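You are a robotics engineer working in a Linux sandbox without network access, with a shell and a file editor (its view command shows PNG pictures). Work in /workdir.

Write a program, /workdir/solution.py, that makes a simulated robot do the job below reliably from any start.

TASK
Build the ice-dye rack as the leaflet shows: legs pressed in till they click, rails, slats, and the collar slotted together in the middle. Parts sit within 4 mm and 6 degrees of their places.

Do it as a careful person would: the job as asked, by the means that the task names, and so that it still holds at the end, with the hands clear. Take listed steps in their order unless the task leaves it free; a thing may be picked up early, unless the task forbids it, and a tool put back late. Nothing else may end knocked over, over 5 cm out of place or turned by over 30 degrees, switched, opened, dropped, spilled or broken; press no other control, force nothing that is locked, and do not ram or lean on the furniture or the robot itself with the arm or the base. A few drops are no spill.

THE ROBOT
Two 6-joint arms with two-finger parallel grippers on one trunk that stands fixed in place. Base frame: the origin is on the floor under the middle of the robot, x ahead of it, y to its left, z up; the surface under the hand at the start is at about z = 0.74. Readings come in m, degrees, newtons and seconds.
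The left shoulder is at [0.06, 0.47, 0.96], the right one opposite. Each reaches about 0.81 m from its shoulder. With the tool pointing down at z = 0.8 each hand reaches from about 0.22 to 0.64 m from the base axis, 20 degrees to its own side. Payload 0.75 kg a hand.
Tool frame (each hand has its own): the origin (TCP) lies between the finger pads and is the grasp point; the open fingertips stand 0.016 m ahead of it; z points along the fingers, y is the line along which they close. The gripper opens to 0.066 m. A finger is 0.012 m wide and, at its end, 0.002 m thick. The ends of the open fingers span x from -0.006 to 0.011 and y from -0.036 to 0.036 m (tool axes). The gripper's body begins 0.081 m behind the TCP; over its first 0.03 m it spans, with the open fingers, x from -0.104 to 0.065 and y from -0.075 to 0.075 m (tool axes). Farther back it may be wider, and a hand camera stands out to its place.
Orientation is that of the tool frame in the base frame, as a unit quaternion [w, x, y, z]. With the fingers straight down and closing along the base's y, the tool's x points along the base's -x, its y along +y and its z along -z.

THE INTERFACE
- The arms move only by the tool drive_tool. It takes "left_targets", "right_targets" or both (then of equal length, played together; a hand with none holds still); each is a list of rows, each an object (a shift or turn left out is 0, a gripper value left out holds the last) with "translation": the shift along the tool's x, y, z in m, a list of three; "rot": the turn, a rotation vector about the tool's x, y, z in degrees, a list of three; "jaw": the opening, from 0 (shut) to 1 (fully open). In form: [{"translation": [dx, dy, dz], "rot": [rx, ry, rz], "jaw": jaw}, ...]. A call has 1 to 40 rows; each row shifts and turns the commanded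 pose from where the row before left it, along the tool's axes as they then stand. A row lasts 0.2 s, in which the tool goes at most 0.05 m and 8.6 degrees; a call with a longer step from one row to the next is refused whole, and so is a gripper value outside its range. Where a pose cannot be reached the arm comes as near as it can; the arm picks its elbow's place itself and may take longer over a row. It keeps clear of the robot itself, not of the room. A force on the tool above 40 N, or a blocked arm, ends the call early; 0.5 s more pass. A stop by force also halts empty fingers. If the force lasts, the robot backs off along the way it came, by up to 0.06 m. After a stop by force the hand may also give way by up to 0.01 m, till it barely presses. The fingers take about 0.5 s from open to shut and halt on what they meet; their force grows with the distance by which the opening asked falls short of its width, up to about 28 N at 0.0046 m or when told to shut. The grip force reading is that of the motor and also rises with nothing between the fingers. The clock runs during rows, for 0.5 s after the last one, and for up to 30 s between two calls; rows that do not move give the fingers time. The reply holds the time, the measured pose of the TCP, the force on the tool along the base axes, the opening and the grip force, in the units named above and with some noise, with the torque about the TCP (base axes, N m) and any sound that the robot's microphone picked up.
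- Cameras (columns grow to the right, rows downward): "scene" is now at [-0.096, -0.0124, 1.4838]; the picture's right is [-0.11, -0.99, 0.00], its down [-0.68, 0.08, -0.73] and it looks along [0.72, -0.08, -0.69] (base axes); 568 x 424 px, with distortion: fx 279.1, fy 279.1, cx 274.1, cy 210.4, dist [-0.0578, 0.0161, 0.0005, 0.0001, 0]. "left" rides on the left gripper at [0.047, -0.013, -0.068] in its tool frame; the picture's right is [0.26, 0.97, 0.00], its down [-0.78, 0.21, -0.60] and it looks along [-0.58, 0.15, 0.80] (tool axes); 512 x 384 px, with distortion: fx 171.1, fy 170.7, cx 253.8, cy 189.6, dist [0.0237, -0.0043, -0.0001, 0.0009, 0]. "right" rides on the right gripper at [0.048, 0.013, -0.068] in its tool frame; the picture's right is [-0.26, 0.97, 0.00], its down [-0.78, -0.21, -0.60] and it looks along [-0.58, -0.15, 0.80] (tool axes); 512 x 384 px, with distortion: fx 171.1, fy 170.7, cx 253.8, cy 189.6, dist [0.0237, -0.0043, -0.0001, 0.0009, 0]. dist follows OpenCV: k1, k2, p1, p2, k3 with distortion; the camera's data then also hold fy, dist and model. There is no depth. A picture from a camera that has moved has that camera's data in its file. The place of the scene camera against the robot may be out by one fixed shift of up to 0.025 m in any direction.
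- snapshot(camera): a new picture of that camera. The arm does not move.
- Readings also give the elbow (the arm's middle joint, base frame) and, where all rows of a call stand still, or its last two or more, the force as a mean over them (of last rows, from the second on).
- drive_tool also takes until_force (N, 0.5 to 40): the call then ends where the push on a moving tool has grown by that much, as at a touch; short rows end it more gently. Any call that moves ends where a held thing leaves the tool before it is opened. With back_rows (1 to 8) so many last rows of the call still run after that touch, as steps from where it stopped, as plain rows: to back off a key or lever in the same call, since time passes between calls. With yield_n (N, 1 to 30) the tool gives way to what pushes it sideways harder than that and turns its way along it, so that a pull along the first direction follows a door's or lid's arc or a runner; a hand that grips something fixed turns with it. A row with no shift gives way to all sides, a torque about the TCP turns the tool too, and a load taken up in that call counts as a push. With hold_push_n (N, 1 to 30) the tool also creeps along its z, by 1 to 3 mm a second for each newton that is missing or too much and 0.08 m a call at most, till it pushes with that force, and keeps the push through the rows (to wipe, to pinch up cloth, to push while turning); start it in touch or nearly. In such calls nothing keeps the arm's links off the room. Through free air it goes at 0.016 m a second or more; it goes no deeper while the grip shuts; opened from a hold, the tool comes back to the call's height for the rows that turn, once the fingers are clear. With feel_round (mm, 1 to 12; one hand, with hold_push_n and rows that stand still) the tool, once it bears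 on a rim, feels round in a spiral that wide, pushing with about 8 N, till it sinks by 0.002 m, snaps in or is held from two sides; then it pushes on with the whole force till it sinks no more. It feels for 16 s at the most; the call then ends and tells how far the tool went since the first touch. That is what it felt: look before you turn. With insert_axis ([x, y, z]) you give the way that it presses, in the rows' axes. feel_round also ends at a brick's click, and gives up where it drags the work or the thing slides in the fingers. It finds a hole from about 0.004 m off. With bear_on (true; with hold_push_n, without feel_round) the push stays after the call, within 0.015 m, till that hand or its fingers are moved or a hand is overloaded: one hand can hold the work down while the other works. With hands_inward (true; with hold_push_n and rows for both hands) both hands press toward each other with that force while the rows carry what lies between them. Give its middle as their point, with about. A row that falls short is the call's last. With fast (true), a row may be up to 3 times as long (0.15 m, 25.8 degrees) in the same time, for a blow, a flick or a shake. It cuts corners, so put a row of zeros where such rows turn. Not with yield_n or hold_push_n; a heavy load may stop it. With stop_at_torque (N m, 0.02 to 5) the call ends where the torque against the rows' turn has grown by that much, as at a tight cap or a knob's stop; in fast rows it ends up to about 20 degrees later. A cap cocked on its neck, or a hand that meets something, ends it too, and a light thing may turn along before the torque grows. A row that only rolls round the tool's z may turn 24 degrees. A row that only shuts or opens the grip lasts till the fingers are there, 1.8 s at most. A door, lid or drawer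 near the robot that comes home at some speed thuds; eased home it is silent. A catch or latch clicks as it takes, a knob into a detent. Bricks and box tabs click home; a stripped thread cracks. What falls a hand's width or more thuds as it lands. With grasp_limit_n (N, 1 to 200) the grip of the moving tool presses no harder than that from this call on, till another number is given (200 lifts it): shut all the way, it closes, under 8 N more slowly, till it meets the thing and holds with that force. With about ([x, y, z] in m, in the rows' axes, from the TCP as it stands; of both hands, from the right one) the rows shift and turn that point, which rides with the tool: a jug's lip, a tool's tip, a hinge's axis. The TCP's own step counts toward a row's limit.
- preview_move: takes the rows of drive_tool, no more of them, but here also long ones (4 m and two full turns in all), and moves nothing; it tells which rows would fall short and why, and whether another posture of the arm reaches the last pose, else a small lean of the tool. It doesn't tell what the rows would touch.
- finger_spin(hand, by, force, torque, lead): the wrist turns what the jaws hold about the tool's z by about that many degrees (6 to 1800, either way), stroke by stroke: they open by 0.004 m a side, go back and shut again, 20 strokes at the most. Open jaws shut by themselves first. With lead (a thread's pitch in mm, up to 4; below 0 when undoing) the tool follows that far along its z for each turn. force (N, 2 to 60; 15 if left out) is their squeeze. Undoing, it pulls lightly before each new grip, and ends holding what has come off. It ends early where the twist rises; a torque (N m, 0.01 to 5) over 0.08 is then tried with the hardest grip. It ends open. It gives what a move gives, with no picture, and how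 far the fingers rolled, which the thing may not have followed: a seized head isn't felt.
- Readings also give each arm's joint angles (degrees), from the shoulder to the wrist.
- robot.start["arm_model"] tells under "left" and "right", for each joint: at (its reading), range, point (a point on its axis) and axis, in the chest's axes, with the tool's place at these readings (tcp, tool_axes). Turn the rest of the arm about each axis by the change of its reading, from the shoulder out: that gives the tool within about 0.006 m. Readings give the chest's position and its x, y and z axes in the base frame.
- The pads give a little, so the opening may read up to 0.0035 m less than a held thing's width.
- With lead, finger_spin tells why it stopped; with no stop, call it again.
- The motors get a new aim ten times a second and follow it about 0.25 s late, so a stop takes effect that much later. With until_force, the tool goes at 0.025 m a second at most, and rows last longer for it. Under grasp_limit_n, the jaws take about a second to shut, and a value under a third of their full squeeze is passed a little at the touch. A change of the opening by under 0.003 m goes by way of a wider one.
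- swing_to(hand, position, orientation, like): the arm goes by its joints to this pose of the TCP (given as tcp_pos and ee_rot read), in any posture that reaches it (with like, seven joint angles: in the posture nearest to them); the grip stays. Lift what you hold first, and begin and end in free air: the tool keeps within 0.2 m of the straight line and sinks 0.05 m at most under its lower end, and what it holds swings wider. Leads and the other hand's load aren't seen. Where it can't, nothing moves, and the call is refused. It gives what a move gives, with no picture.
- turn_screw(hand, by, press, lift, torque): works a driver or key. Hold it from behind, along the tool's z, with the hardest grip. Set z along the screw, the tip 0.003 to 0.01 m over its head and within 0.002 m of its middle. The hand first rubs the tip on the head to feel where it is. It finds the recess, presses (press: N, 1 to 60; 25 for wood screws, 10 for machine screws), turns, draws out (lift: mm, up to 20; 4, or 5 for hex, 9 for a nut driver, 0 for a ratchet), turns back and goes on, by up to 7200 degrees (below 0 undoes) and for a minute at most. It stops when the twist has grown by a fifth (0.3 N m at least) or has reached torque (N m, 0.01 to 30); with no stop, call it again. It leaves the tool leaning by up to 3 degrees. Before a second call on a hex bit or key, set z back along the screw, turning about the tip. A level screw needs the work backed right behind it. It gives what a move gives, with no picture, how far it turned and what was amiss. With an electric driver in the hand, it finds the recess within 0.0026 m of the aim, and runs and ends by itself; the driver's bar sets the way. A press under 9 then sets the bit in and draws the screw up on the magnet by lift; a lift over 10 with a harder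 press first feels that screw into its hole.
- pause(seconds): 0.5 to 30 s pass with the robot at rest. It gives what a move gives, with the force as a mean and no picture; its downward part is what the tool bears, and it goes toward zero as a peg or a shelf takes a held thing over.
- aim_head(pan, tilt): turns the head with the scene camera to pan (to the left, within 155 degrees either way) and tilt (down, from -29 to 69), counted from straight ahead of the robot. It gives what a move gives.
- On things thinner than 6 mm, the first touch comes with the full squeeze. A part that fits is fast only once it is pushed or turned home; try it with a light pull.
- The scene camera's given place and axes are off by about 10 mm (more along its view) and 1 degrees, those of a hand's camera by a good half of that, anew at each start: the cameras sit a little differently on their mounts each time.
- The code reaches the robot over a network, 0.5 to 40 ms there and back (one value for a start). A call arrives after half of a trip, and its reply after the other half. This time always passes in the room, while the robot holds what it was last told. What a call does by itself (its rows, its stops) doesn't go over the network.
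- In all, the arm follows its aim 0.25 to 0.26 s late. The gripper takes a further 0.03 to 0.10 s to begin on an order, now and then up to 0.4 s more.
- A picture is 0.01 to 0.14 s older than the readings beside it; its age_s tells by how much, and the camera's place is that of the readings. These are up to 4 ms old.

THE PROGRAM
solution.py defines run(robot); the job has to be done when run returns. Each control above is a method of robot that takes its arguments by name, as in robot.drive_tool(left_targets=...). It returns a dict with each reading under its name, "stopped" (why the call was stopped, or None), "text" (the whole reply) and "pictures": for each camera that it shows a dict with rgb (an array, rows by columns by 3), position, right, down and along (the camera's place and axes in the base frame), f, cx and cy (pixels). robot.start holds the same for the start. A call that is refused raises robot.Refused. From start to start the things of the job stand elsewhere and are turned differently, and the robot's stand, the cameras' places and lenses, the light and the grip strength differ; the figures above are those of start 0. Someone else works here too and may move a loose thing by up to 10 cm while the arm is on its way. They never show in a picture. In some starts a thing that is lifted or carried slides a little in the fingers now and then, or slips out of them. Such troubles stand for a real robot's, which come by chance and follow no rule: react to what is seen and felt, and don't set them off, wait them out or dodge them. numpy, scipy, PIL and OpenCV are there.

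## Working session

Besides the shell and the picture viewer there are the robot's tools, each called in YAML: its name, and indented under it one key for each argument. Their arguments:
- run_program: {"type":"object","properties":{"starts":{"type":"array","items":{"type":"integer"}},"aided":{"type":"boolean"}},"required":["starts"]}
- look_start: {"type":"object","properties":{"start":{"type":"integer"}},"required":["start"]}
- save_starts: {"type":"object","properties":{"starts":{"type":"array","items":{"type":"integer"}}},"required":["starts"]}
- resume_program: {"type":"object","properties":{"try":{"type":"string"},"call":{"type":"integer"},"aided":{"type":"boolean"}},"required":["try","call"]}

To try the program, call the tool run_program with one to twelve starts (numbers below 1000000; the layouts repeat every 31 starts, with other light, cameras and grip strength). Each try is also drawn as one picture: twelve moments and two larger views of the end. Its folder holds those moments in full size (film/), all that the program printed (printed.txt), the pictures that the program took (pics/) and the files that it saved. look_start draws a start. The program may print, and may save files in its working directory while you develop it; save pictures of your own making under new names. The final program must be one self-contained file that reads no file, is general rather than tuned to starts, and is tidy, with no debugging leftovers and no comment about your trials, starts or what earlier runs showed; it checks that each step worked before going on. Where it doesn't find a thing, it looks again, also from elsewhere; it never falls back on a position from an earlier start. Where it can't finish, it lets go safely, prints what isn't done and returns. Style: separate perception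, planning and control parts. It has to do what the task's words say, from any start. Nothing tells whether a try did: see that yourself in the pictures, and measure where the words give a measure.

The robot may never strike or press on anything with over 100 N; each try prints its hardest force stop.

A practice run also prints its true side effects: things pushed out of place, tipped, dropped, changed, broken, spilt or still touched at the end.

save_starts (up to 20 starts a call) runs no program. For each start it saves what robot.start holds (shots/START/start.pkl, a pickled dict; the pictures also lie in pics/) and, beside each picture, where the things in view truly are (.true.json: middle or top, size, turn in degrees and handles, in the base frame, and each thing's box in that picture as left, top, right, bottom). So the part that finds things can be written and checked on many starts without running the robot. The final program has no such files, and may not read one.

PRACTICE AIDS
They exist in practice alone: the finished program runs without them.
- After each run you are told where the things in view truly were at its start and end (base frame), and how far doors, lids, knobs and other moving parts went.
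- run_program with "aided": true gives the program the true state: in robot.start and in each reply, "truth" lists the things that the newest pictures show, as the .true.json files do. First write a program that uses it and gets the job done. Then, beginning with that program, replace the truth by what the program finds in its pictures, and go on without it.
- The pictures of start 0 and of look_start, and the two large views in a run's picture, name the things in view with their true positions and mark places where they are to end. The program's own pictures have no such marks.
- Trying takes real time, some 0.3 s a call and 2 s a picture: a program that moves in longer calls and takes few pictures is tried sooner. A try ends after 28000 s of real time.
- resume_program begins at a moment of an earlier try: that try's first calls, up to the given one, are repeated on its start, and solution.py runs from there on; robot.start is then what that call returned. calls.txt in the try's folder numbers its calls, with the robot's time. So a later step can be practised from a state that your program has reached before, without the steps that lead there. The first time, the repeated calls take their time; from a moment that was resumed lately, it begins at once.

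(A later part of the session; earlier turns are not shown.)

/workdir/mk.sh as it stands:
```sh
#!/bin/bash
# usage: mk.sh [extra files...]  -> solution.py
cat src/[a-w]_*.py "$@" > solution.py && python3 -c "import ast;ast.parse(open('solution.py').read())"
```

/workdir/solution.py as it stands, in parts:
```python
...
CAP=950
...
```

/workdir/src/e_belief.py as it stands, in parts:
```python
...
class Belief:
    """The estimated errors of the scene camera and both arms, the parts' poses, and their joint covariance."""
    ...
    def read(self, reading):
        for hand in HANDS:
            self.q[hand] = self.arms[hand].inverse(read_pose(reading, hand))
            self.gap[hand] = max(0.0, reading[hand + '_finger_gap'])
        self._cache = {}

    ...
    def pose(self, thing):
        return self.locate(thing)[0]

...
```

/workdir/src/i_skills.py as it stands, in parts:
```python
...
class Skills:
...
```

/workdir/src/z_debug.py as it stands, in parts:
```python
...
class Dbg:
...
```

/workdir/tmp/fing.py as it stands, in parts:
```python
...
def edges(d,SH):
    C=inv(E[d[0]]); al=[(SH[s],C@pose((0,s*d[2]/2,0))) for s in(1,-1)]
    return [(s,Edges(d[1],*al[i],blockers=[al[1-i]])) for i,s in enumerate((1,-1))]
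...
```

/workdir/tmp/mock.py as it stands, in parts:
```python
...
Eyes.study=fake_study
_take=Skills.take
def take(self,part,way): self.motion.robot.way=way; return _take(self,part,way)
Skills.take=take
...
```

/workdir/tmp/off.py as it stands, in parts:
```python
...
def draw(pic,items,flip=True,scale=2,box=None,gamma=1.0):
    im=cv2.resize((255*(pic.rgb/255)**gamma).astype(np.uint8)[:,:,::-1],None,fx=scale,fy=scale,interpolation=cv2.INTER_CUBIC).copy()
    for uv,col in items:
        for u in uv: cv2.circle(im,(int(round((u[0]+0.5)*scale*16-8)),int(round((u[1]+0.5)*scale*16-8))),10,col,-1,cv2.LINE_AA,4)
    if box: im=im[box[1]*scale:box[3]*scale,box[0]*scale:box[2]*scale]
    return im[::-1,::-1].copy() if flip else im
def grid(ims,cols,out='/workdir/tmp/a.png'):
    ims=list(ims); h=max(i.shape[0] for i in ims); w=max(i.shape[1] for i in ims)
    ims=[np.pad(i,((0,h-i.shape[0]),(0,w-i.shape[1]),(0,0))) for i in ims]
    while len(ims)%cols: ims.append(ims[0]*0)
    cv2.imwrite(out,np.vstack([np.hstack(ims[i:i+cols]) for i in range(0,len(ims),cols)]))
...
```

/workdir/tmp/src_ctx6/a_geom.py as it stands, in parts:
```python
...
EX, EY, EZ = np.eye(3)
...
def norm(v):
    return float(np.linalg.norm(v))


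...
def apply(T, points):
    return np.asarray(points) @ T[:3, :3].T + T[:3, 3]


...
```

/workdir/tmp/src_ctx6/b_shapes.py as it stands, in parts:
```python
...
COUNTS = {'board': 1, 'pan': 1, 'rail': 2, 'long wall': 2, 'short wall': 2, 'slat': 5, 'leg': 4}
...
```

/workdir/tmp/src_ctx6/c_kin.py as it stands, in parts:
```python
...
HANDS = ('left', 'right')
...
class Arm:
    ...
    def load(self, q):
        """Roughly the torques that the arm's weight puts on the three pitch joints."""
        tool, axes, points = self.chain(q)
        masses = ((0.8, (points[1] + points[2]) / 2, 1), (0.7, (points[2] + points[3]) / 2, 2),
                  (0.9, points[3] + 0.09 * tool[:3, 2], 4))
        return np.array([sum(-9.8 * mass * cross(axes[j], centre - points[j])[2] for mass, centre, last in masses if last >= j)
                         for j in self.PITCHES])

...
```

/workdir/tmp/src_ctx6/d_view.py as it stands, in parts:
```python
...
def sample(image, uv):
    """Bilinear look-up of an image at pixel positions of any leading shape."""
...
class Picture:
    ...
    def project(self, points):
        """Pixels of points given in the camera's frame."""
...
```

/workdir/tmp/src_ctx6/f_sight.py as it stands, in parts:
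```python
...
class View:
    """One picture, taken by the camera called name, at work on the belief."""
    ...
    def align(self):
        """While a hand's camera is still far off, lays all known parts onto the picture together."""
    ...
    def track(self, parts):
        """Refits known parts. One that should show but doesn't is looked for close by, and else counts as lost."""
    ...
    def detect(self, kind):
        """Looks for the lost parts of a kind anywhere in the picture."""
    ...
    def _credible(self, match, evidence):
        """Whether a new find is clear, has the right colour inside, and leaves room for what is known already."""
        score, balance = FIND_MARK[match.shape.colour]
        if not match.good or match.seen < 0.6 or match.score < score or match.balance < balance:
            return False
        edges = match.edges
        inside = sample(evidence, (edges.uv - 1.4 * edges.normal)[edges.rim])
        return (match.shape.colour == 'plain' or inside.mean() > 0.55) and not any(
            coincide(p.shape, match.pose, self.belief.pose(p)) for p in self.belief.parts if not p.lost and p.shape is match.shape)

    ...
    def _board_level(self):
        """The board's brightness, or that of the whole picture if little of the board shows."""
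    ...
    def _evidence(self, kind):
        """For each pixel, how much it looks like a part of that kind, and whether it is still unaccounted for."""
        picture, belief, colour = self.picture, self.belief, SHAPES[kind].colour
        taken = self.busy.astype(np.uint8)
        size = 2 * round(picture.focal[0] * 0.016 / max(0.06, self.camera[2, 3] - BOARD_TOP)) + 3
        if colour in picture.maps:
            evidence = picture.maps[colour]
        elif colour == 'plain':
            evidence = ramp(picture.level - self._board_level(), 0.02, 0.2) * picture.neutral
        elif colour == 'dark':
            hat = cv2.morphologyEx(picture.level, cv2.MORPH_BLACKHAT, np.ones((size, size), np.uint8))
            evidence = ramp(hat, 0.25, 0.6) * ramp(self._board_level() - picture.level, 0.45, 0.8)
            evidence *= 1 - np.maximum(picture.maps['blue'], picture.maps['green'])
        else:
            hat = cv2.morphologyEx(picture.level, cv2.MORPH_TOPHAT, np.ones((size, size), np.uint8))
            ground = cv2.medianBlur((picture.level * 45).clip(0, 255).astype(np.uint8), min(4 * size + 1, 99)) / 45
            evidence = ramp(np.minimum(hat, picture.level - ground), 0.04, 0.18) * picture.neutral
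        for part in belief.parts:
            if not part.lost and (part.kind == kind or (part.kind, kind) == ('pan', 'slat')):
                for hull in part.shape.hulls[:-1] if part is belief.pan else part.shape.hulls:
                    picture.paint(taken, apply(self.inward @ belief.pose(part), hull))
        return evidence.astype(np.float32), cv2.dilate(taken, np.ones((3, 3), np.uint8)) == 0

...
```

```bash
cd /workdir; cat > tmp/t14.py <<'EOF'
# show where false legs get adopted in the survey replay
exec(open('/workdir/tmp/off.py').read())
ims=[]
_ad=View._adopt
def ad(self,part,m):
    _ad(self,part,m)
    if part.kind=='leg':
        d=min(norm(np.array(t['centre'])-m.pose[:3,3]) for t in TR if t['name']=='rack leg')
        ev,free=self._evidence('leg'); ins=sample(ev,(m.edges.uv-1.4*m.edges.normal)[m.edges.rim]).mean()
        lv=sample(self.picture.level,(m.edges.uv-1.4*m.edges.normal)[m.edges.rim]); 
        pts=apply(self.inward@m.pose,np.linspace(-.025,.015,9)[:,None]*EZ); core=sample(self.picture.level,self.picture.project(pts))
        rgb=sample(self.picture.smooth,self.picture.project(pts)).mean(0)
        print(S,self.name,'d%.0f'%(d*1000),'up' if m.pose[2,2]>.7 else 'ly','sc %.2f bal %.2f seen %.2f size %.0f ins %.2f core %.2f'%(m.score,m.balance,m.seen,m.size,ins,self._board_level()-np.median(core)),rgb.round(),'FALSE' if d>0.03 else '')
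        if d>0.03 or os.environ.get('ALL'):
            u=self.picture.project(apply(self.inward,m.pose[:3,3])).astype(int); x,y=np.clip(u-40,0,(self.picture.width-80,self.picture.height-80))
            ims.append(draw(self.picture,[(m.edges.uv,(0,0,255))],False,3,(x,y,x+80,y+80)))
View._adopt=ad
for S in map(int,sys.argv[2:]):
    log=pickle.load(open(f'runs/010_start{S}/log.pkl','rb')); b=Belief(log[0][1])
    TR=json.load(open(glob.glob(f'shots/{S%31}/pics/*scene.true.json')[0])); TR=TR if isinstance(TR,list) else TR['things']
    for e in log[1:]:
        if e[0]=='snap': TR+=e[5]
    for e in log[1:]:
        if e[0]!='snap': continue
        b.read(e[4]); v=View(b,e[1],e[3])
        if e[1]!='scene': v.align(); v.track([p for p in b.parts])
        for k in list(COUNTS)[e[1]!='scene':]: v.detect(k)
if ims: grid(ims,6,sys.argv[1])
EOF
(timeout 500 python3 tmp/t14.py tmp/a.png 31 32 33 36 39 42 > tmp/r1.txt 2>&1 & timeout 500 python3 tmp/t14.py tmp/b.png 44 49 50 56 57 59 > tmp/r2.txt 2>&1; wait); cat tmp/r1.txt tmp/r2.txt; python3 -c "
import cv2,numpy as np
a,b=cv2.imread('/workdir/tmp/a.png'),cv2.imread('/workdir/tmp/b.png'); cv2.imwrite('/workdir/tmp/a.png',np.vstack([a,b]))"
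```

```text
31 scene d19 up sc 0.86 bal 0.93 seen 1.00 size 33 ins 0.98 core 1.37 [52. 47. 43.] 
31 scene d19 ly sc 0.92 bal 1.00 seen 1.00 size 39 ins 0.85 core 1.48 [54. 49. 40.] 
31 scene d32 ly sc 0.81 bal 0.72 seen 1.00 size 27 ins 0.95 core 1.33 [59. 51. 44.] FALSE
31 scene d16 up sc 0.73 bal 0.79 seen 1.00 size 30 ins 0.99 core 1.26 [62. 55. 45.] 
31 scene d250 ly sc 0.73 bal 0.81 seen 0.84 size 27 ins 0.74 core 0.83 [147.  84.  41.] FALSE
31 scene d280 ly sc 0.73 bal 0.84 seen 1.00 size 28 ins 0.57 core 0.63 [120. 106.  87.] FALSE
31 right d9 up sc 0.82 bal 0.87 seen 1.00 size 90 ins 0.66 core 1.38 [47. 41. 34.] 
31 left d26 ly sc 0.83 bal 0.74 seen 0.64 size 43 ins 0.93 core 1.22 [49. 44. 38.] 
32 scene d20 up sc 0.78 bal 0.82 seen 1.00 size 33 ins 0.99 core 1.41 [35. 34. 33.] 
32 scene d21 up sc 0.83 bal 0.92 seen 0.79 size 23 ins 0.82 core 1.20 [46. 43. 39.] 
32 scene d20 up sc 0.71 bal 0.80 seen 0.91 size 29 ins 0.86 core 1.41 [34. 37. 48.] 
32 right d3 up sc 0.91 bal 0.96 seen 1.00 size 60 ins 0.91 core 1.39 [40. 41. 40.] 
33 scene d21 ly sc 0.88 bal 1.00 seen 1.00 size 24 ins 0.97 core 0.92 [71. 61. 50.] 
33 scene d16 up sc 0.85 bal 0.92 seen 1.00 size 30 ins 0.97 core 1.38 [47. 39. 32.] 
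33 scene d16 up sc 0.88 bal 0.96 seen 1.00 size 29 ins 0.97 core 1.47 [41. 34. 26.] 
33 scene d18 up sc 0.81 bal 0.88 seen 1.00 size 27 ins 0.96 core 1.27 [48. 40. 32.] 
33 left d11 up sc 0.75 bal 0.68 seen 1.00 size 99 ins 0.70 core 1.36 [43. 35. 28.] 
36 scene d3 up sc 0.86 bal 0.95 seen 1.00 size 24 ins 0.89 core 1.36 [44. 38. 31.] 
36 scene d13 ly sc 0.87 bal 1.00 seen 1.00 size 22 ins 0.91 core 0.88 [74. 65. 52.] 
36 scene d3 up sc 0.77 bal 0.86 seen 1.00 size 23 ins 0.86 core 1.21 [52. 45. 35.] 
36 scene d29 ly sc 0.84 bal 0.95 seen 0.77 size 24 ins 0.82 core 1.11 [57. 52. 43.] 
36 right d113 ly sc 0.72 bal 0.80 seen 0.62 size 33 ins 0.75 core 0.86 [161.  80.  34.] FALSE
39 scene d20 up sc 0.82 bal 0.88 seen 1.00 size 32 ins 0.99 core 1.56 [33. 30. 28.] 
39 scene d16 up sc 0.83 bal 0.92 seen 1.00 size 27 ins 0.90 core 1.36 [39. 34. 28.] 
39 scene d17 up sc 0.84 bal 0.92 seen 1.00 size 28 ins 0.96 core 1.40 [39. 33. 25.] 
39 right d93 ly sc 0.74 bal 0.67 seen 0.80 size 44 ins 0.56 core 0.93 [145.  69.  22.] FALSE
39 right d11 ly sc 0.87 bal 0.79 seen 1.00 size 89 ins 0.98 core 0.75 [68. 68. 67.] 
42 scene d12 up sc 0.77 bal 0.85 seen 1.00 size 23 ins 0.90 core 1.22 [36. 36. 31.] 
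42 scene d9 up sc 0.75 bal 0.81 seen 1.00 size 25 ins 0.97 core 1.25 [39. 37. 33.] 
42 scene d9 up sc 0.84 bal 0.94 seen 1.00 size 24 ins 0.91 core 1.39 [30. 29. 26.] 
42 scene d9 up sc 0.73 bal 0.81 seen 1.00 size 23 ins 0.98 core 1.45 [30. 27. 24.] 
42 right d70 ly sc 0.76 bal 0.77 seen 0.62 size 33 ins 0.81 core 0.78 [107.  57.  34.] FALSE
42 right d94 ly sc 0.76 bal 0.81 seen 0.61 size 28 ins 0.69 core 0.68 [157.  77.  26.] FALSE
44 scene d9 up sc 0.76 bal 0.81 seen 1.00 size 31 ins 0.93 core 1.28 [39. 34. 28.] 
44 scene d16 up sc 0.81 bal 0.85 seen 1.00 size 33 ins 0.89 core 1.32 [42. 36. 30.] 
44 scene d27 ly sc 0.79 bal 0.86 seen 0.73 size 24 ins 0.84 core 1.57 [27. 24. 22.] 
44 scene d11 up sc 0.83 bal 0.88 seen 1.00 size 33 ins 0.92 core 1.23 [45. 40. 33.] 
44 right d6 up sc 0.84 bal 0.94 seen 0.81 size 42 ins 0.96 core 1.46 [32. 27. 23.] 
44 right d132 ly sc 0.72 bal 0.72 seen 0.62 size 28 ins 0.57 core 0.71 [130.  60.  29.] FALSE
49 scene d30 up sc 0.81 bal 0.88 seen 1.00 size 29 ins 0.98 core 1.49 [35. 32. 31.] FALSE
49 scene d29 up sc 0.79 bal 0.87 seen 1.00 size 26 ins 0.97 core 1.35 [41. 38. 38.] 
49 scene d31 up sc 0.87 bal 0.96 seen 0.96 size 26 ins 0.96 core 1.51 [34. 28. 28.] FALSE
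49 scene d78 ly sc 0.71 bal 0.67 seen 0.62 size 21 ins 0.97 core 1.03 [100.  49.  27.] FALSE
49 scene d51 ly sc 0.75 bal 0.84 seen 0.88 size 23 ins 0.95 core 1.44 [35. 32. 32.] FALSE
49 right d33 ly sc 0.71 bal 0.71 seen 1.00 size 74 ins 0.96 core 1.50 [32. 29. 28.] FALSE
50 scene d23 ly sc 0.90 bal 1.00 seen 1.00 size 26 ins 0.96 core 0.88 [62. 53. 43.] 
50 scene d15 up sc 0.83 bal 0.89 seen 1.00 size 33 ins 1.00 core 1.44 [33. 28. 23.] 
50 scene d15 up sc 0.86 bal 0.92 seen 1.00 size 32 ins 0.99 core 1.37 [35. 30. 23.] 
50 scene d16 up sc 0.81 bal 0.91 seen 0.83 size 24 ins 0.97 core 1.26 [37. 31. 23.] 
50 right d231 ly sc 0.71 bal 0.75 seen 0.61 size 47 ins 0.61 core 0.79 [151.  62.  20.] FALSE
56 scene d23 up sc 0.78 bal 0.75 seen 1.00 size 29 ins 1.00 core 1.36 [34. 30. 26.] 
56 scene d21 up sc 0.85 bal 0.92 seen 1.00 size 30 ins 0.99 core 1.39 [35. 30. 26.] 
56 scene d24 up sc 0.90 bal 0.99 seen 1.00 size 28 ins 0.91 core 1.30 [35. 32. 26.] 
56 right d11 ly sc 0.92 bal 0.93 seen 0.91 size 49 ins 0.90 core 0.64 [67. 64. 61.] 
57 scene d20 up sc 0.84 bal 0.92 seen 1.00 size 29 ins 0.98 core 1.42 [33. 29. 28.] 
57 scene d22 up sc 0.91 bal 1.00 seen 1.00 size 29 ins 0.92 core 1.25 [43. 39. 36.] 
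57 scene d21 up sc 0.90 bal 1.00 seen 1.00 size 27 ins 0.96 core 1.30 [41. 37. 35.] 
57 scene d21 up sc 0.79 bal 0.86 seen 1.00 size 25 ins 0.94 core 1.32 [37. 33. 29.] 
57 scene d84 ly sc 0.84 bal 1.00 seen 1.00 size 36 ins 0.82 core 0.92 [44. 51. 71.] FALSE
57 scene d112 ly sc 0.74 bal 0.76 seen 0.67 size 20 ins 0.81 core 0.81 [142.  66.  20.] FALSE
59 scene d11 up sc 0.81 bal 0.87 seen 1.00 size 29 ins 0.95 core 1.33 [45. 40. 34.] 
59 scene d15 up sc 0.84 bal 0.92 seen 1.00 size 28 ins 0.96 core 1.43 [39. 31. 21.] 
59 scene d11 up sc 0.82 bal 0.91 seen 0.96 size 25 ins 0.81 core 1.22 [48. 42. 34.] 
59 scene d12 up sc 0.81 bal 0.87 seen 1.00 size 28 ins 0.94 core 1.26 [48. 44. 37.] 
```

View /workdir/tmp/a.png

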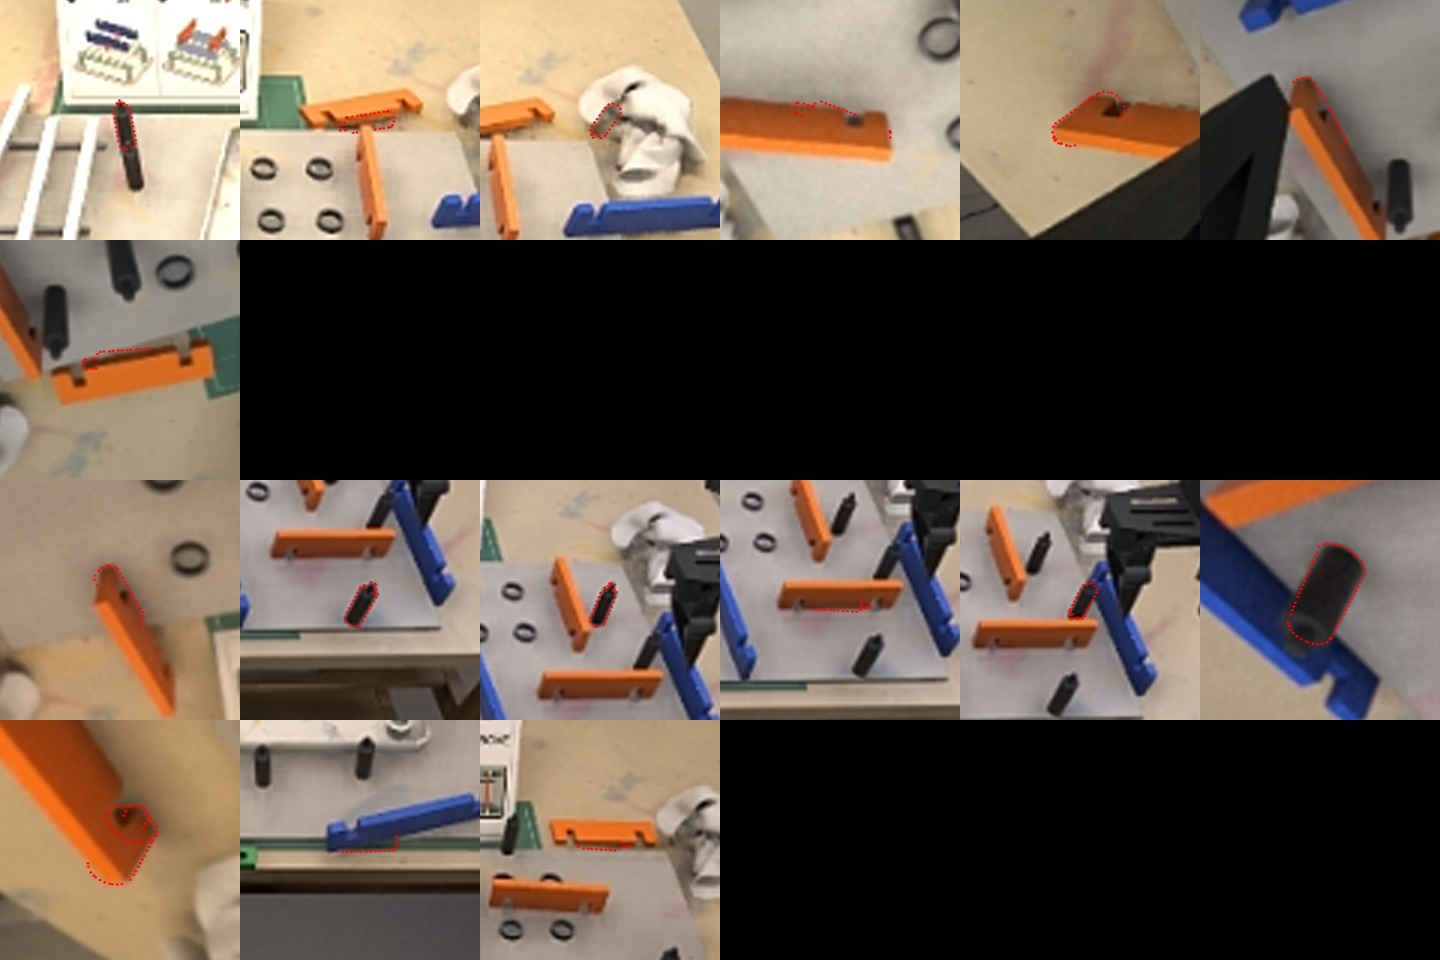

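```bash
cd /workdir; python3 - <<'EOF'
p='src/f_sight.py'; s=open(p).read()
s=s.replace("evidence *= 1 - np.maximum(picture.maps['blue'], picture.maps['green'])","evidence *= 1 - np.max([picture.maps[tint] for tint in ('blue', 'green', 'orange')], 0)")
s=s.replace('''        inside = sample(evidence, (edges.uv - 1.4 * edges.normal)[edges.rim])
        return (match.shape.colour == 'plain' or inside.mean() > 0.55) and not any(
''','''        inside = sample(evidence, (edges.uv - 1.4 * edges.normal)[edges.rim]).mean()
        if match.shape.colour == 'dark':
            axis = apply(self.inward @ match.pose, np.linspace(-0.026, 0.016, 9)[:, None] * EZ)
            inside = min(inside - 0.05, sample(evidence, self.picture.project(axis)).mean() + 0.05)
        return (match.shape.colour == 'plain' or inside > 0.55) and not any(
''')
open(p,'w').write(s)
EOF
(timeout 500 python3 tmp/t13.py 31 32 33 36 39 42 > tmp/r1.txt 2>&1 & timeout 500 python3 tmp/t13.py 44 49 50 56 57 59 > tmp/r2.txt 2>&1; wait); cat tmp/r1.txt tmp/r2.txt | grep "miss\|worst \[(" | cut -c1-200;  grep -v "steer\|look\|grip" tmp/mockrun/debug9.txt | grep -n "STOPP\|search\|rethink" | head
```

```text
      miss [] false [('leg', [0.695, -0.413, 0.756])] post []
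      miss [] false [] post []
      miss ['sl'] false [] post []
   sight [('bo', 1), ('le', 1), ('le', 1), ('le', 1)] worst [('le', [-12.0, 0.0, 7.0])]
      miss [] false [] post [('leg', 90)]
   sight [('bo', 1), ('lo', 1), ('le', 1)] worst [('le', [12.0, -0.0, -24.0])]
      miss ['le'] false [] post []
      miss [] false [] post []
      miss [] false [] post []
      miss [] false [] post []
      miss [] false [] post []
      miss [] false [] post []
      miss [] false [] post [('rail', 91)]
      miss [] false [('leg', [0.66, -0.423, 0.748])] post []
2:  11.6    1   > search
3:  11.6    1   < search = True
23:  46.5    2  > search
24:  81.4    2  < search = True
52: 132.8    2  > rethink
53: 132.8    2   > search
54: 170.9    2   < search = True
55: 170.9    2  < rethink = True
57: 170.9    3  > rethink
58: 170.9    3  < rethink = False
```

```bash
cd /workdir; python3 - <<'EOF'
p='tmp/mock.py'; s=open(p).read()
s=s.replace("_take=Skills.take\n","""_mis=Belief.mislay
def mis(self,part):
    if part.parent not in HANDS: Dbg.b.robot.hidden.append((part.kind,self.pose(part)))
    _mis(self,part)
Belief.mislay=mis
_take=Skills.take
""")
open(p,'w').write(s)
EOF
./mk.sh src/z_debug.py; (timeout 500 python3 tmp/mock.py 0.1 9 10 > tmp/m1.txt 2>&1 &  timeout 500 python3 tmp/mock.py 0.15 12 7 > tmp/m2.txt 2>&1; wait); cat tmp/m1.txt tmp/m2.txt
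```

```text
9 Not done: 1 x short wall
   sim 973 s, cpu 11 s
10 Not done: 4 x leg, 2 x rail, 5 x slat, 2 x long wall, 2 x short wall
   sim 4 s, cpu 0 s
12 Not done: 1 x leg, 2 x rail, 5 x slat, 2 x long wall, 2 x short wall
   sim 189 s, cpu 2 s
7 Not done: 2 x long wall, 2 x short wall
   sim 957 s, cpu 6 s
```

```bash
cd /workdir; sed -i 's/Dbg.f=open(f.debug{layout}/Dbg.t=0; CAP=3000; &/' tmp/mock.py; grep -v "steer\|look\|SOUND\|bear" tmp/mockrun/debug12.txt | cut -c1-150 | head -70
```

```text
   0.0    0  > survey
  12.4    1   > search
  12.4    1   < search = True
  12.4    1  < pan_place (seat(leg -105 -68) seat(leg -105 68) seat(leg 105 -68) seat(leg 105 68) seat(rail 0 -68) seat(rail 0 68) seat(slat -72 0) se
  12.4    1  > move plan c0.6 sh7 r[site [ 2.  0. 18.] lean 0 open 32 c0.0] -> r[site [ 2.  0. 18.] lean 0 open 32 c0.0] seat(short wall 406 -380)
  12.4    1   > take sh7 r[site [ 2.  0. 18.] lean 0 open 32 c0.0]
  18.1    1    STOPPED force
  18.1    1  > recover
  19.9    1   < grip left 78 = 66
  20.6    1   < grip right 44 = 44
  22.1    1  > move plan c0.6 sh7 r[site [17.  0. 18.] lean 0 open 32 c0.0] -> r[site [17.  0. 18.] lean 0 open 32 c0.0] seat(short wall 406 -380)
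  22.1    1   > take sh7 r[site [17.  0. 18.] lean 0 open 32 c0.0]
  28.5    1    < grip right 0 = 8.5
  28.5    1   < take = True
  30.2    1   > deliver sh7 seat(short wall 406 -380)
  30.2    1    > lower sh7 r[site [17.  0. 18.] lean -0 open 32 c0.0] seat(short wall 406 -380) [ 0. -0.  0.  0. -0.  0.]
  36.1    1    < lower = True
  36.1    1    > release sh7 r[site [17.  0. 18.] lean -0 open 32 c0.0] seat(short wall 406 -380)
  36.8    1     < grip right 32 = 32
  39.2    1    < release = 
  39.2    1  < move = True
  39.2    1  > drag_pan plan c1.5 pa1 r[site [-1.2 98.6 16. ] lean -15 open 24 c0.0] -> r[site [-1.2 98.6 16. ] lean -15 open 24 c0.0] seat(pan 427 -3
  39.2    1   > take pa1 r[site [-1.2 98.6 16. ] lean -15 open 24 c0.0]
  47.6    1    < grip right 0 = 0.9
  47.6    1   < take = True
  53.1    1   < grip right 24.4 = 24.4
  55.0    1  > inspect pa1
  57.1    1  > move plan c0.2 le18 r[site [ 0.7  0.  13. ] lean -15 open 40 c0.0] -> r[site [ 0.7  0.  13. ] lean -15 open 40 c0.1] seat(leg -105 -68)
  57.1    1   > take le18 r[site [ 0.7  0.  13. ] lean -15 open 40 c0.0]
  65.7    1    < grip right 0 = 16.5
  65.7    1   < take = True
  67.2    1   > deliver le18 seat(leg -105 -68)
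  67.2    1    > lower le18 r[site [ 0.4 -0.6 13. ] lean -15 open 40 c0.1] seat(leg -105 -68) [ 0.  0. -0. -0. -0.  0.]
  80.5    1     DESCENDED True h -2.0 beside 0.0 ['snap', 'snap']
  80.5    1    < lower = True
  80.5    1    > release le18 r[site [ 0.4 -0.6 13. ] lean -15 open 40 c0.1] seat(leg -105 -68)
  81.2    1     < grip right 40 = 40
  83.6    1    < release = 
  83.6    1    ACCEPT? le18 [-0.  0. -0.] 0.0 mm 0.0 deg
  83.6    1  < move = True
  83.6    1  > move plan c0.9 le19 r[site [-2.6  0.  13.4] lean -45 open 40 c0.1] -> r[site [-2.6  0.  13.4] lean -45 open 40 c0.2] seat(leg -105 68)
  83.6    1   > take le19 r[site [-2.6  0.  13.4] lean -45 open 40 c0.1]
  93.0    1    < grip right 0 = 16.5
  93.0    1   < take = True
  94.5    1   STOPPED slip
  94.5    1  > recover
  96.3    1   < grip left 78 = 66
  97.0    1   < grip right 12 = 12
  98.5    1  > search
 101.4    1  < search = True
 101.4    1  > move plan c0.9 le20 r[site [-2.6  0.  13.4] lean -45 open 40 c0.1] -> r[site [-2.6  0.  13.4] lean -45 open 40 c0.2] seat(leg -105 68)
 101.4    1   > take le20 r[site [-2.6  0.  13.4] lean -45 open 40 c0.1]
 110.0    1    < grip right 0 = 0
 110.7    1    < grip right 40 = 40
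 112.2    1   < take = False
 112.2    1  < move = True
 112.2    1  > search
 116.6    1  < search = True
 116.6    1  > move plan c0.9 le17 r[site [ 5.4  0.  10.6] lean 45 open 40 c0.0] -> r[site [ 5.4  0.  10.6] lean 45 open 40 c0.3] seat(leg -105 68)
 116.6    1   > take le17 r[site [ 5.4  0.  10.6] lean 45 open 40 c0.0]
 125.0    1    < grip right 0 = 16.5
 125.0    1   < take = True
 126.7    1   > deliver le17 seat(leg -105 68)
 126.7    1    > lower le17 r[site [-4.7 -2.7 10.6] lean 45 open 40 c0.3] seat(leg -105 68) [-0. -0. -0. -0. -0. -0.]
 136.5    2     STOPPED force
 136.5    2     DESCENDED None h 9.0 beside 0.0 []
 138.3    2    < lower = False
 138.3    2    > lower le17 r[site [-4.7 -2.7 10.6] lean 45 open 40 c0.3] seat(leg -105 68) [ 0.  0. -0.  0. -0.  0.]
 149.5    2     DESCENDED True h -2.0 beside 0.0 ['snap', 'snap']
 149.5    2    < lower = True
```

```bash
cd /workdir; grep -v "steer\|look\|SOUND\|bear" tmp/mockrun/debug12.txt | cut -c1-120 | sed -n 71,100p
```

```text
 149.5    2    > release le17 r[site [-4.7 -2.7 10.6] lean 45 open 40 c0.3] seat(leg -105 68)
 150.2    2     < grip right 40 = 40
 152.4    2    < release = 
 152.4    2    ACCEPT? le17 [-0.  0. -0.] 0.0 mm 0.0 deg
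 152.4    2  < move = True
 152.4    2  > move plan c1.4 le20 r[site [-1.1  0.  13.9] lean -30 open 40 c0.1] -> r[site [-1.1  0.  13.9] lean -30 op
 152.4    2   > take le20 r[site [-1.1  0.  13.9] lean -30 open 40 c0.1]
 163.4    2    < grip right 0 = 16.5
 163.4    2   < take = True
 164.9    2   > deliver le20 seat(leg 105 -68)
 164.9    2    > lower le20 r[site [-0.8  0.8 13.9] lean -30 open 40 c0.1] seat(leg 105 -68) [ 0.  0. -0. -0. -0.  0.]
 177.5    2     DESCENDED True h -2.0 beside 0.0 ['snap', 'snap']
 177.5    2    < lower = True
 177.5    2    > release le20 r[site [-0.8  0.8 13.9] lean -30 open 40 c0.1] seat(leg 105 -68)
 178.2    2     < grip right 40 = 40
 180.4    2    < release = 
 180.4    2    ACCEPT? le20 [-0.  0. -0.] 0.0 mm 0.0 deg
 180.4    2  < move = True
 180.4    2  > move plan cinf None None -> None None
 180.4    2  < move = False
 180.4    2  > rethink
 180.4    2   > inspect le19
 184.7    2   > search
 184.7    2   < search = True
 184.7    2  < rethink = True
 184.7    2  < pan_place (seat(leg 105 68) seat(rail 0 -68) seat(rail 0 68) seat(slat -72 0) seat(slat -36 0) seat(slat 
 184.7    2  > move plan cinf None None -> None None
 184.7    2  < move = False
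 184.7    2  > rethink
 184.7    2   > inspect le19
```

run_program:
  starts: [35,40,41,43]
  aided: true

```text
start 35: the program ran to its end; ended at 946 s after 799 calls; force stops 0; side effects: none; picture: runs/017_start35/film.png
truly, at the start (base frame, m): drip pan middle [0.551, -0.012, 0.761], turned -87.0 degrees; notched rail middle [0.367, 0.29, 0.76], turned -90.0 degrees; notched rail middle [0.422, 0.29, 0.76], turned -90.0 degrees; rack slat middle [0.557, 0.385, 0.761], turned -90.0 degrees; rack slat middle [0.557, 0.34, 0.761], turned -90.0 degrees; rack slat middle [0.557, 0.295, 0.761], turned -90.0 degrees; rack slat middle [0.557, 0.25, 0.761], turned -90.0 degrees; rack slat middle [0.557, 0.205, 0.761], turned -90.0 degrees; long collar wall middle [0.328, -0.308, 0.769], turned -78.0 degrees; short collar wall middle [0.56, -0.348, 0.769], turned 162.0 degrees; long collar wall middle [0.442, -0.26, 0.769], turned -90.0 degrees; short collar wall middle [0.412, -0.359, 0.769], turned 90.0 degrees; rack leg middle [0.38, -0.362, 0.781], turned 159.0 degrees; rack leg middle [0.405, -0.086, 0.781], turned 179.0 degrees; rack leg middle [0.562, -0.404, 0.772], turned -37.0 degrees; rack leg middle [0.49, -0.297, 0.781], turned 61.0 degrees
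truly, at the end (base frame, m): drip pan middle [0.437, 0.01, 0.761], turned -89.0 degrees; notched rail middle [0.37, 0.009, 0.821], turned -89.0 degrees; notched rail middle [0.504, 0.013, 0.821], turned -89.0 degrees; rack slat middle [0.436, 0.047, 0.83], turned -88.0 degrees; rack slat middle [0.438, 0.083, 0.83], turned -88.0 degrees; rack slat middle [0.439, -0.025, 0.83], turned -88.0 degrees; rack slat middle [0.436, 0.011, 0.83], turned -88.0 degrees; rack slat middle [0.439, -0.061, 0.83], turned -88.0 degrees; long collar wall middle [0.339, 0.162, 0.789], turned 87.0 degrees; short collar wall middle [0.384, 0.116, 0.845], turned 173.0 degrees; long collar wall middle [0.431, 0.167, 0.813], turned 88.0 degrees; short collar wall middle [0.388, 0.235, 0.789], turned -177.0 degrees; rack leg middle [0.371, -0.096, 0.791], turned -145.0 degrees; rack leg middle [0.502, 0.117, 0.791], turned -105.0 degrees; rack leg middle [0.366, 0.114, 0.791], turned -35.0 degrees; rack leg middle [0.507, -0.093, 0.791], turned 18.0 degrees
Not done: 1 x slat, 2 x long wall, 2 x short wall

start 40: the program ran to its end; ended at 745 s after 704 calls; force stops 0; side effects: none; picture: runs/017_start40/film.png
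truly, at the start (base frame, m): drip pan middle [0.477, -0.135, 0.761], turned -90.0 degrees; notched rail middle [0.328, 0.04, 0.76], turned 93.0 degrees; notched rail middle [0.372, 0.14, 0.76], turned -90.0 degrees; rack slat middle [0.507, 0.235, 0.761], turned -90.0 degrees; rack slat middle [0.507, 0.19, 0.761], turned -90.0 degrees; rack slat middle [0.507, 0.145, 0.761], turned -90.0 degrees; rack slat middle [0.507, 0.1, 0.761], turned -90.0 degrees; rack slat middle [0.507, 0.055, 0.761], turned -90.0 degrees; long collar wall middle [0.315, -0.407, 0.769], turned -104.0 degrees; short collar wall middle [0.517, -0.44, 0.769], turned -180.0 degrees; long collar wall middle [0.392, -0.41, 0.769], turned -90.0 degrees; short collar wall middle [0.474, -0.536, 0.769], turned 118.0 degrees; rack leg middle [0.617, -0.233, 0.781], turned 8.0 degrees; rack leg middle [0.328, -0.127, 0.781], turned -133.0 degrees; rack leg middle [0.604, -0.281, 0.781], turned 9.0 degrees; rack leg middle [0.298, -0.213, 0.781], turned 113.0 degrees
truly, at the end (base frame, m): drip pan middle [0.479, -0.134, 0.761], turned -90.0 degrees; notched rail middle [0.548, -0.134, 0.821], turned 90.0 degrees; notched rail middle [0.412, -0.135, 0.821], turned -90.0 degrees; rack slat middle [0.48, -0.062, 0.83], turned -89.0 degrees; rack slat middle [0.479, -0.135, 0.83], turned 91.0 degrees; rack slat middle [0.479, -0.17, 0.83], turned -89.0 degrees; rack slat middle [0.479, -0.206, 0.83], turned 90.0 degrees; rack slat middle [0.48, -0.098, 0.83], turned 91.0 degrees; long collar wall middle [0.525, -0.136, 0.856], turned 90.0 degrees; short collar wall middle [0.48, -0.201, 0.856], turned 179.0 degrees; long collar wall middle [0.433, -0.134, 0.856], turned -90.0 degrees; short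 collar wall middle [0.48, -0.07, 0.856], turned 179.0 degrees; rack leg middle [0.411, -0.239, 0.791], turned 68.0 degrees; rack leg middle [0.411, -0.029, 0.791], turned -103.0 degrees; rack leg middle [0.547, -0.029, 0.791], turned 70.0 degrees; rack leg middle [0.547, -0.239, 0.791], turned 98.0 degrees
The rack is built.

start 41: the program ran to its end; ended at 683 s after 625 calls; force stops 0; side effects: none; picture: runs/017_start41/film.png
truly, at the start (base frame, m): drip pan middle [0.439, -0.035, 0.761], turned 2.0 degrees; notched rail middle [0.367, 0.29, 0.76], turned -90.0 degrees; notched rail middle [0.328, 0.226, 0.76], turned 88.0 degrees; rack slat middle [0.488, 0.446, 0.753], turned 90.0 degrees; rack slat middle [0.574, 0.249, 0.761], turned -98.0 degrees; rack slat middle [0.557, 0.295, 0.761], turned -90.0 degrees; rack slat middle [0.484, 0.131, 0.755], turned 97.0 degrees; rack slat middle [0.419, 0.258, 0.755], turned -164.0 degrees; long collar wall middle [0.398, -0.182, 0.769], turned 176.0 degrees; short collar wall middle [0.472, -0.286, 0.769], turned -179.0 degrees; long collar wall middle [0.476, -0.439, 0.76], turned -171.0 degrees; short collar wall middle [0.565, -0.323, 0.769], turned 5.0 degrees; rack leg middle [0.651, 0.091, 0.781], turned -54.0 degrees; rack leg middle [0.348, -0.321, 0.781], turned 125.0 degrees; rack leg middle [0.557, -0.197, 0.781], turned -69.0 degrees; rack leg middle [0.611, -0.043, 0.781], turned 117.0 degrees
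truly, at the end (base frame, m): drip pan middle [0.439, -0.035, 0.761], turned 2.0 degrees; notched rail middle [0.437, 0.033, 0.821], turned -178.0 degrees; notched rail middle [0.442, -0.103, 0.821], turned 2.0 degrees; rack slat middle [0.512, -0.032, 0.83], turned -178.0 degrees; rack slat middle [0.368, -0.038, 0.83], turned -178.0 degrees; rack slat middle [0.476, -0.033, 0.83], turned -178.0 degrees; rack slat middle [0.404, -0.037, 0.83], turned 2.0 degrees; rack slat middle [0.44, -0.036, 0.83], turned 2.0 degrees; long collar wall middle [0.441, -0.08, 0.856], turned 2.0 degrees; short collar wall middle [0.505, -0.031, 0.856], turned 92.0 degrees; long collar wall middle [0.438, 0.012, 0.856], turned 2.0 degrees; short collar wall middle [0.374, -0.036, 0.856], turned 92.0 degrees; rack leg middle [0.337, -0.107, 0.791], turned 142.0 degrees; rack leg middle [0.332, 0.029, 0.791], turned -38.0 degrees; rack leg middle [0.546, -0.099, 0.791], turned -166.0 degrees; bandana middle [0.686, -0.46, 0.765], its own corners [[0.665, -0.48, 0.741], [0.592, -0.407, 0.747], [0.672, -0.509, 0.765], [0.808, -0.466, 0.741]], 17% lying open
The rack is built.

start 43: the program ran to its end; ended at 992 s after 965 calls; force stops 0; side effects: none; picture: runs/017_start43/film.png
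truly, at the start (base frame, m): drip pan middle [0.527, -0.035, 0.761], turned -90.0 degrees; notched rail middle [0.367, 0.24, 0.76], turned -90.0 degrees; notched rail middle [0.425, 0.387, 0.759], turned 89.0 degrees; rack slat middle [0.557, 0.335, 0.761], turned -90.0 degrees; rack slat middle [0.557, 0.29, 0.761], turned -90.0 degrees; rack slat middle [0.557, 0.245, 0.761], turned -90.0 degrees; rack slat middle [0.557, 0.2, 0.761], turned -90.0 degrees; rack slat middle [0.557, 0.155, 0.761], turned -90.0 degrees; long collar wall middle [0.347, -0.363, 0.769], turned -98.0 degrees; short collar wall middle [0.383, -0.106, 0.769], turned 72.0 degrees; long collar wall middle [0.447, -0.28, 0.769], turned 99.0 degrees; short collar wall middle [0.466, -0.492, 0.76], turned 20.0 degrees; rack leg middle [0.567, -0.208, 0.781], turned 90.0 degrees; rack leg middle [0.498, -0.273, 0.781], turned 101.0 degrees; rack leg middle [0.643, -0.281, 0.781], turned -55.0 degrees; rack leg middle [0.666, -0.19, 0.781], turned 77.0 degrees
truly, at the end (base frame, m): drip pan middle [0.435, -0.029, 0.761], turned -92.0 degrees; notched rail middle [0.368, -0.028, 0.821], turned 89.0 degrees; notched rail middle [0.504, -0.032, 0.821], turned -92.0 degrees; rack slat middle [0.439, -0.03, 0.83], turned -91.0 degrees; rack slat middle [0.439, 0.006, 0.83], turned -91.0 degrees; rack slat middle [0.441, 0.042, 0.83], turned -92.0 degrees; rack slat middle [0.435, -0.066, 0.83], turned -91.0 degrees; rack slat middle [0.437, -0.102, 0.83], turned 89.0 degrees; long collar wall middle [0.393, -0.028, 0.856], turned 86.0 degrees; short collar wall middle [0.4, -0.371, 0.769], turned 89.0 degrees; long collar wall middle [0.487, -0.03, 0.856], turned 88.0 degrees; short collar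 wall middle [0.443, 0.036, 0.856], turned 179.0 degrees; rack leg middle [0.506, 0.074, 0.791], turned 163.0 degrees; rack leg middle [0.365, -0.132, 0.791], turned 128.0 degrees; rack leg middle [0.37, 0.078, 0.791], turned -27.0 degrees; rack leg middle [0.501, -0.136, 0.791], turned 139.0 degrees
Not done: 2 x short wall
```

View /workdir/runs/017_start40/film.png

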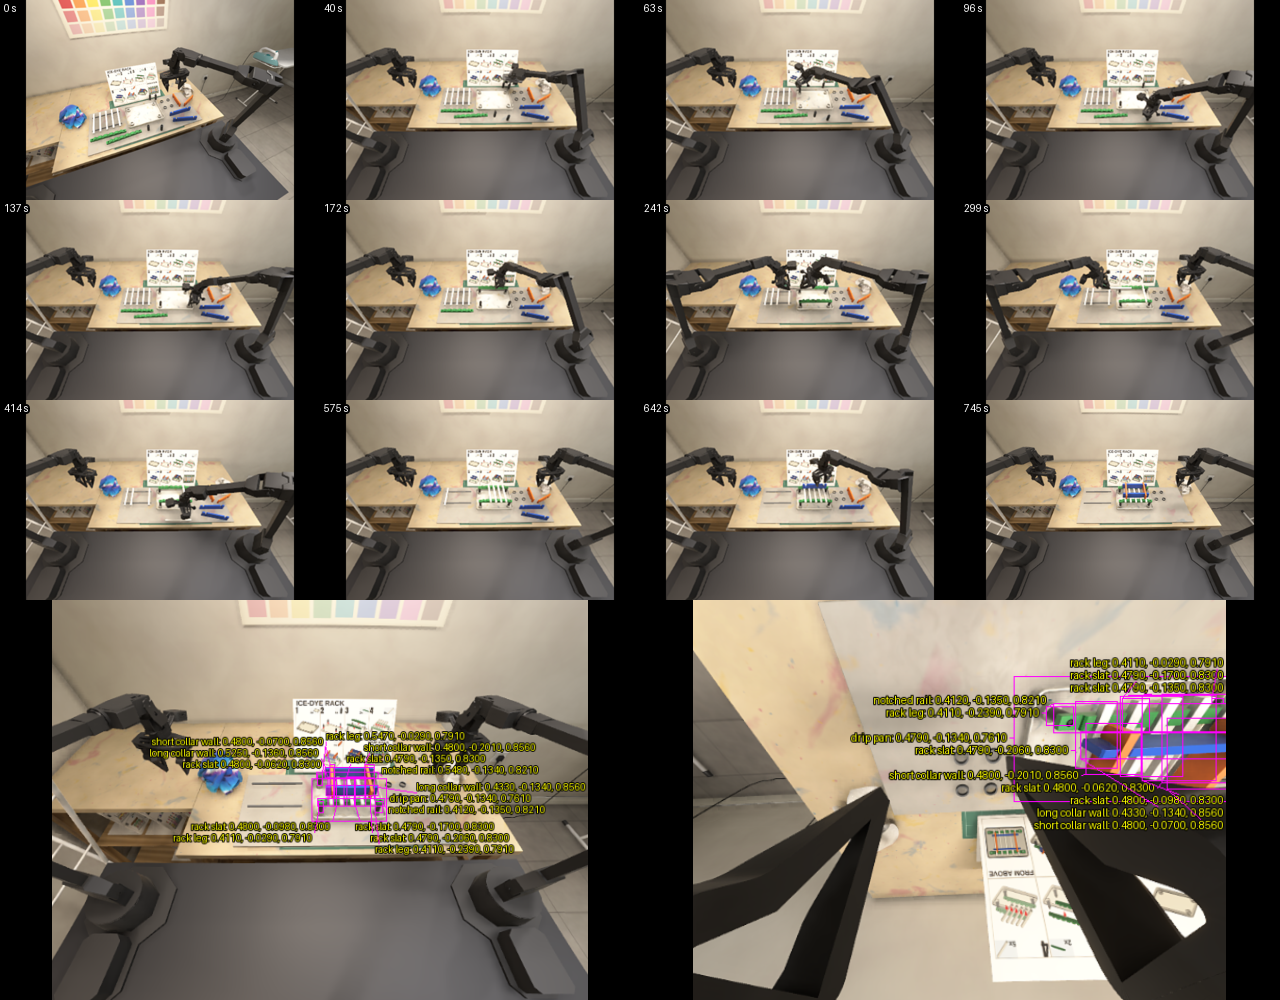

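```bash
cd /workdir; cp solution.py tmp/sol_017.py; cat > tmp/sum.sh <<'EOF'
#!/bin/bash
# short log of a run: sum.sh RUN [from_t] [to_t]
awk -v a=${2:-0} -v b=${3:-99999} '$1>=a && $1<=b' /workdir/runs/$1/debug.txt | grep -E "> move|DESC|ACCEPT|STOPPED|take = False|> (search|rethink|confirm|review|put_down|hand_over|drag_pan|recover|unclick|let_go)|'pop'|CAP" | sed -E 's/\[site[^]]*\]//g; s/ lean / /g; s/ open [0-9]+ c[0-9.]+\]//g; s/^ *([0-9]+)\.[0-9] +[0-9]+ +/\1 /; s/> move plan/MOVE/; s/DESCENDED/D/' | cut -c1-110
EOF
chmod +x tmp/sum.sh; tmp/sum.sh 017_start35
```

```text
33 > search
33 MOVE c0.2 le20 r 0 -> r 0 seat(leg 358 -176)
53 > drag_pan plan c1.5 pa1 r -15 -> r -15 seat(pan 433 16)
77 MOVE c0.3 le19 r -30 -> r -30 seat(leg 105 68)
108 D True h 0.6 beside 0.9 ['snap']
111 ACCEPT? le19 [-0.  0.  0.] 0.0 mm 0.0 deg
111 MOVE c1.1 le20 l 45 -> l 45 seat(leg 105 -68)
142 D True h 0.3 beside 1.5 ['snap']
146 ACCEPT? le20 [-0.  0. -0.] 0.1 mm 0.1 deg
146 MOVE c0.1 le17 r -15 -> r -15 seat(leg -105 -68)
174 D True h 0.6 beside 1.0 ['snap']
178 ACCEPT? le17 [-0.  -0.1  0.1] 0.1 mm 0.2 deg
178 MOVE c0.0 le18 r 0 -> r 0 seat(leg -105 68)
201 D True h -0.2 beside 0.3 ['snap']
204 ACCEPT? le18 [ 0. -0.  0.] 0.1 mm 0.2 deg
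204 > review 3
216 MOVE c0.4 ra3 l 30 -> l 30 seat(rail 0 -68)
243 D True h -0.0 beside 0.7 []
247 ACCEPT? ra3 [-0.3  0.6 -0.1] 0.7 mm 0.2 deg
247 MOVE c0.1 ra2 l 0 -> l 0 seat(rail 0 68)
275 D True h -0.1 beside 0.9 []
279 ACCEPT? ra2 [-0.1 -0.3 -0.1] 0.3 mm 0.1 deg
279 > review 4
287 MOVE c1.6 sl13 l -45 -> l -45 seat(slat -72 0)
312 D True h 1.1 beside 0.6 []
316 ACCEPT? sl13 [-0.3  0.5 -0.2] 0.6 mm 0.3 deg
316 MOVE c1.1 sl11 l -15 -> l -15 seat(slat -36 0)
337 D False h 5.6 beside 1.6 []
350 D True h 1.4 beside 1.0 []
354 ACCEPT? sl11 [-0.3 -1.2 -0. ] 1.2 mm 0.3 deg
354 MOVE c0.5 sl12 l -15 -> l -15 seat(slat 0 0)
377 D True h 0.1 beside 0.7 []
380 ACCEPT? sl12 [ 0.   1.4 -0.1] 1.4 mm 0.3 deg
380 MOVE c0.4 sl14 l -15 -> l -15 seat(slat 36 0)
404 D True h -0.3 beside 0.5 []
408 ACCEPT? sl14 [-0.1  0.5 -0.1] 0.5 mm 0.1 deg
408 MOVE c0.3 sl10 l 0 -> l 0 seat(slat 72 0)
430 D True h -0.1 beside 0.8 []
434 ACCEPT? sl10 [-0.3  0.4 -0.1] 0.5 mm 0.2 deg
434 > review 5
442 MOVE c0.4 lo4 r 30 -> r 30 seat(long wall 0 -46)
470 D True h 0.7 beside 0.9 []
473 ACCEPT? lo4 [-0.2  1.7 -0.1] 1.7 mm 0.4 deg
473 MOVE c0.2 lo5 r -15 -> r -15 seat(long wall 0 46)
496 D True h 2.1 beside 0.5 []
500 ACCEPT? lo5 [-0.7 -0.3  0.2] 0.7 mm 0.3 deg
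500 > review 6
512 MOVE c2.3 sh8 r -45 -> r -45 seat(short wall 66 0)
515 < take = False
515 MOVE c2.5 sh8 r -45 -> r -45 seat(short wall 66 0)
542 D False h 18.6 beside 3.4 []
556 D True h -0.3 beside 4.1 []
560 ACCEPT? sh8 [ 0.6  0.4 -1.7] 1.8 mm 0.5 deg
560 MOVE c0.1 sh7 r -15 -> r -15 seat(short wall -66 0)
590 D True h -0.6 beside 0.9 []
593 ACCEPT? sh7 [-0.4  0.2 -0.3] 0.5 mm 6.1 deg
593 > confirm sh7 seat(short wall -66 0) 0.4
596 > confirm sh8 seat(short wall 66 0) 2
602 > review 6
611 MOVE c0.1 sh8 l 0 -> l 0 seat(short wall 66 0)
644 D True h 7.0 beside 2.9 []
648 ACCEPT? sh8 [1.7 3.9 0.8] 4.3 mm 3.2 deg
648 > confirm sh8 seat(short wall 66 0) 0.4
652 > confirm lo5 seat(long wall 0 46) 2
655 > confirm sl14 seat(slat 36 0) 2
656 > confirm lo4 seat(long wall 0 -46) 2
662 > confirm sh7 seat(short wall -66 0) 2
664 > review 5
675 MOVE c0.3 sh8 l 0 -> l 0 seat(short wall 394 196)
699 MOVE c0.3 sh7 r 0 -> r 0 seat(short wall 406 -176)
704 < take = False
704 > confirm lo5 seat(long wall 0 46) 2
723 > confirm sl10 seat(slat 72 0) 2
726 > search
802 > confirm ra2 seat(rail 0 68) 2
810 > review 4
823 > rethink
823 > search
878 > confirm sl14 seat(slat 36 0) 2
883 > review 4
890 MOVE c0.7 sl14 l -15 -> l -15 seat(slat 36 0)
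900 < take = False
900 > confirm ra2 seat(rail 0 68) 2
911 MOVE c0.8 sl14 l -15 -> l -15 seat(slat 36 0)
938 D True h 0.3 beside 1.0 []
942 ACCEPT? sl14 [-0.5  0.4 -0.1] 0.6 mm 0.3 deg
942 > rethink
```

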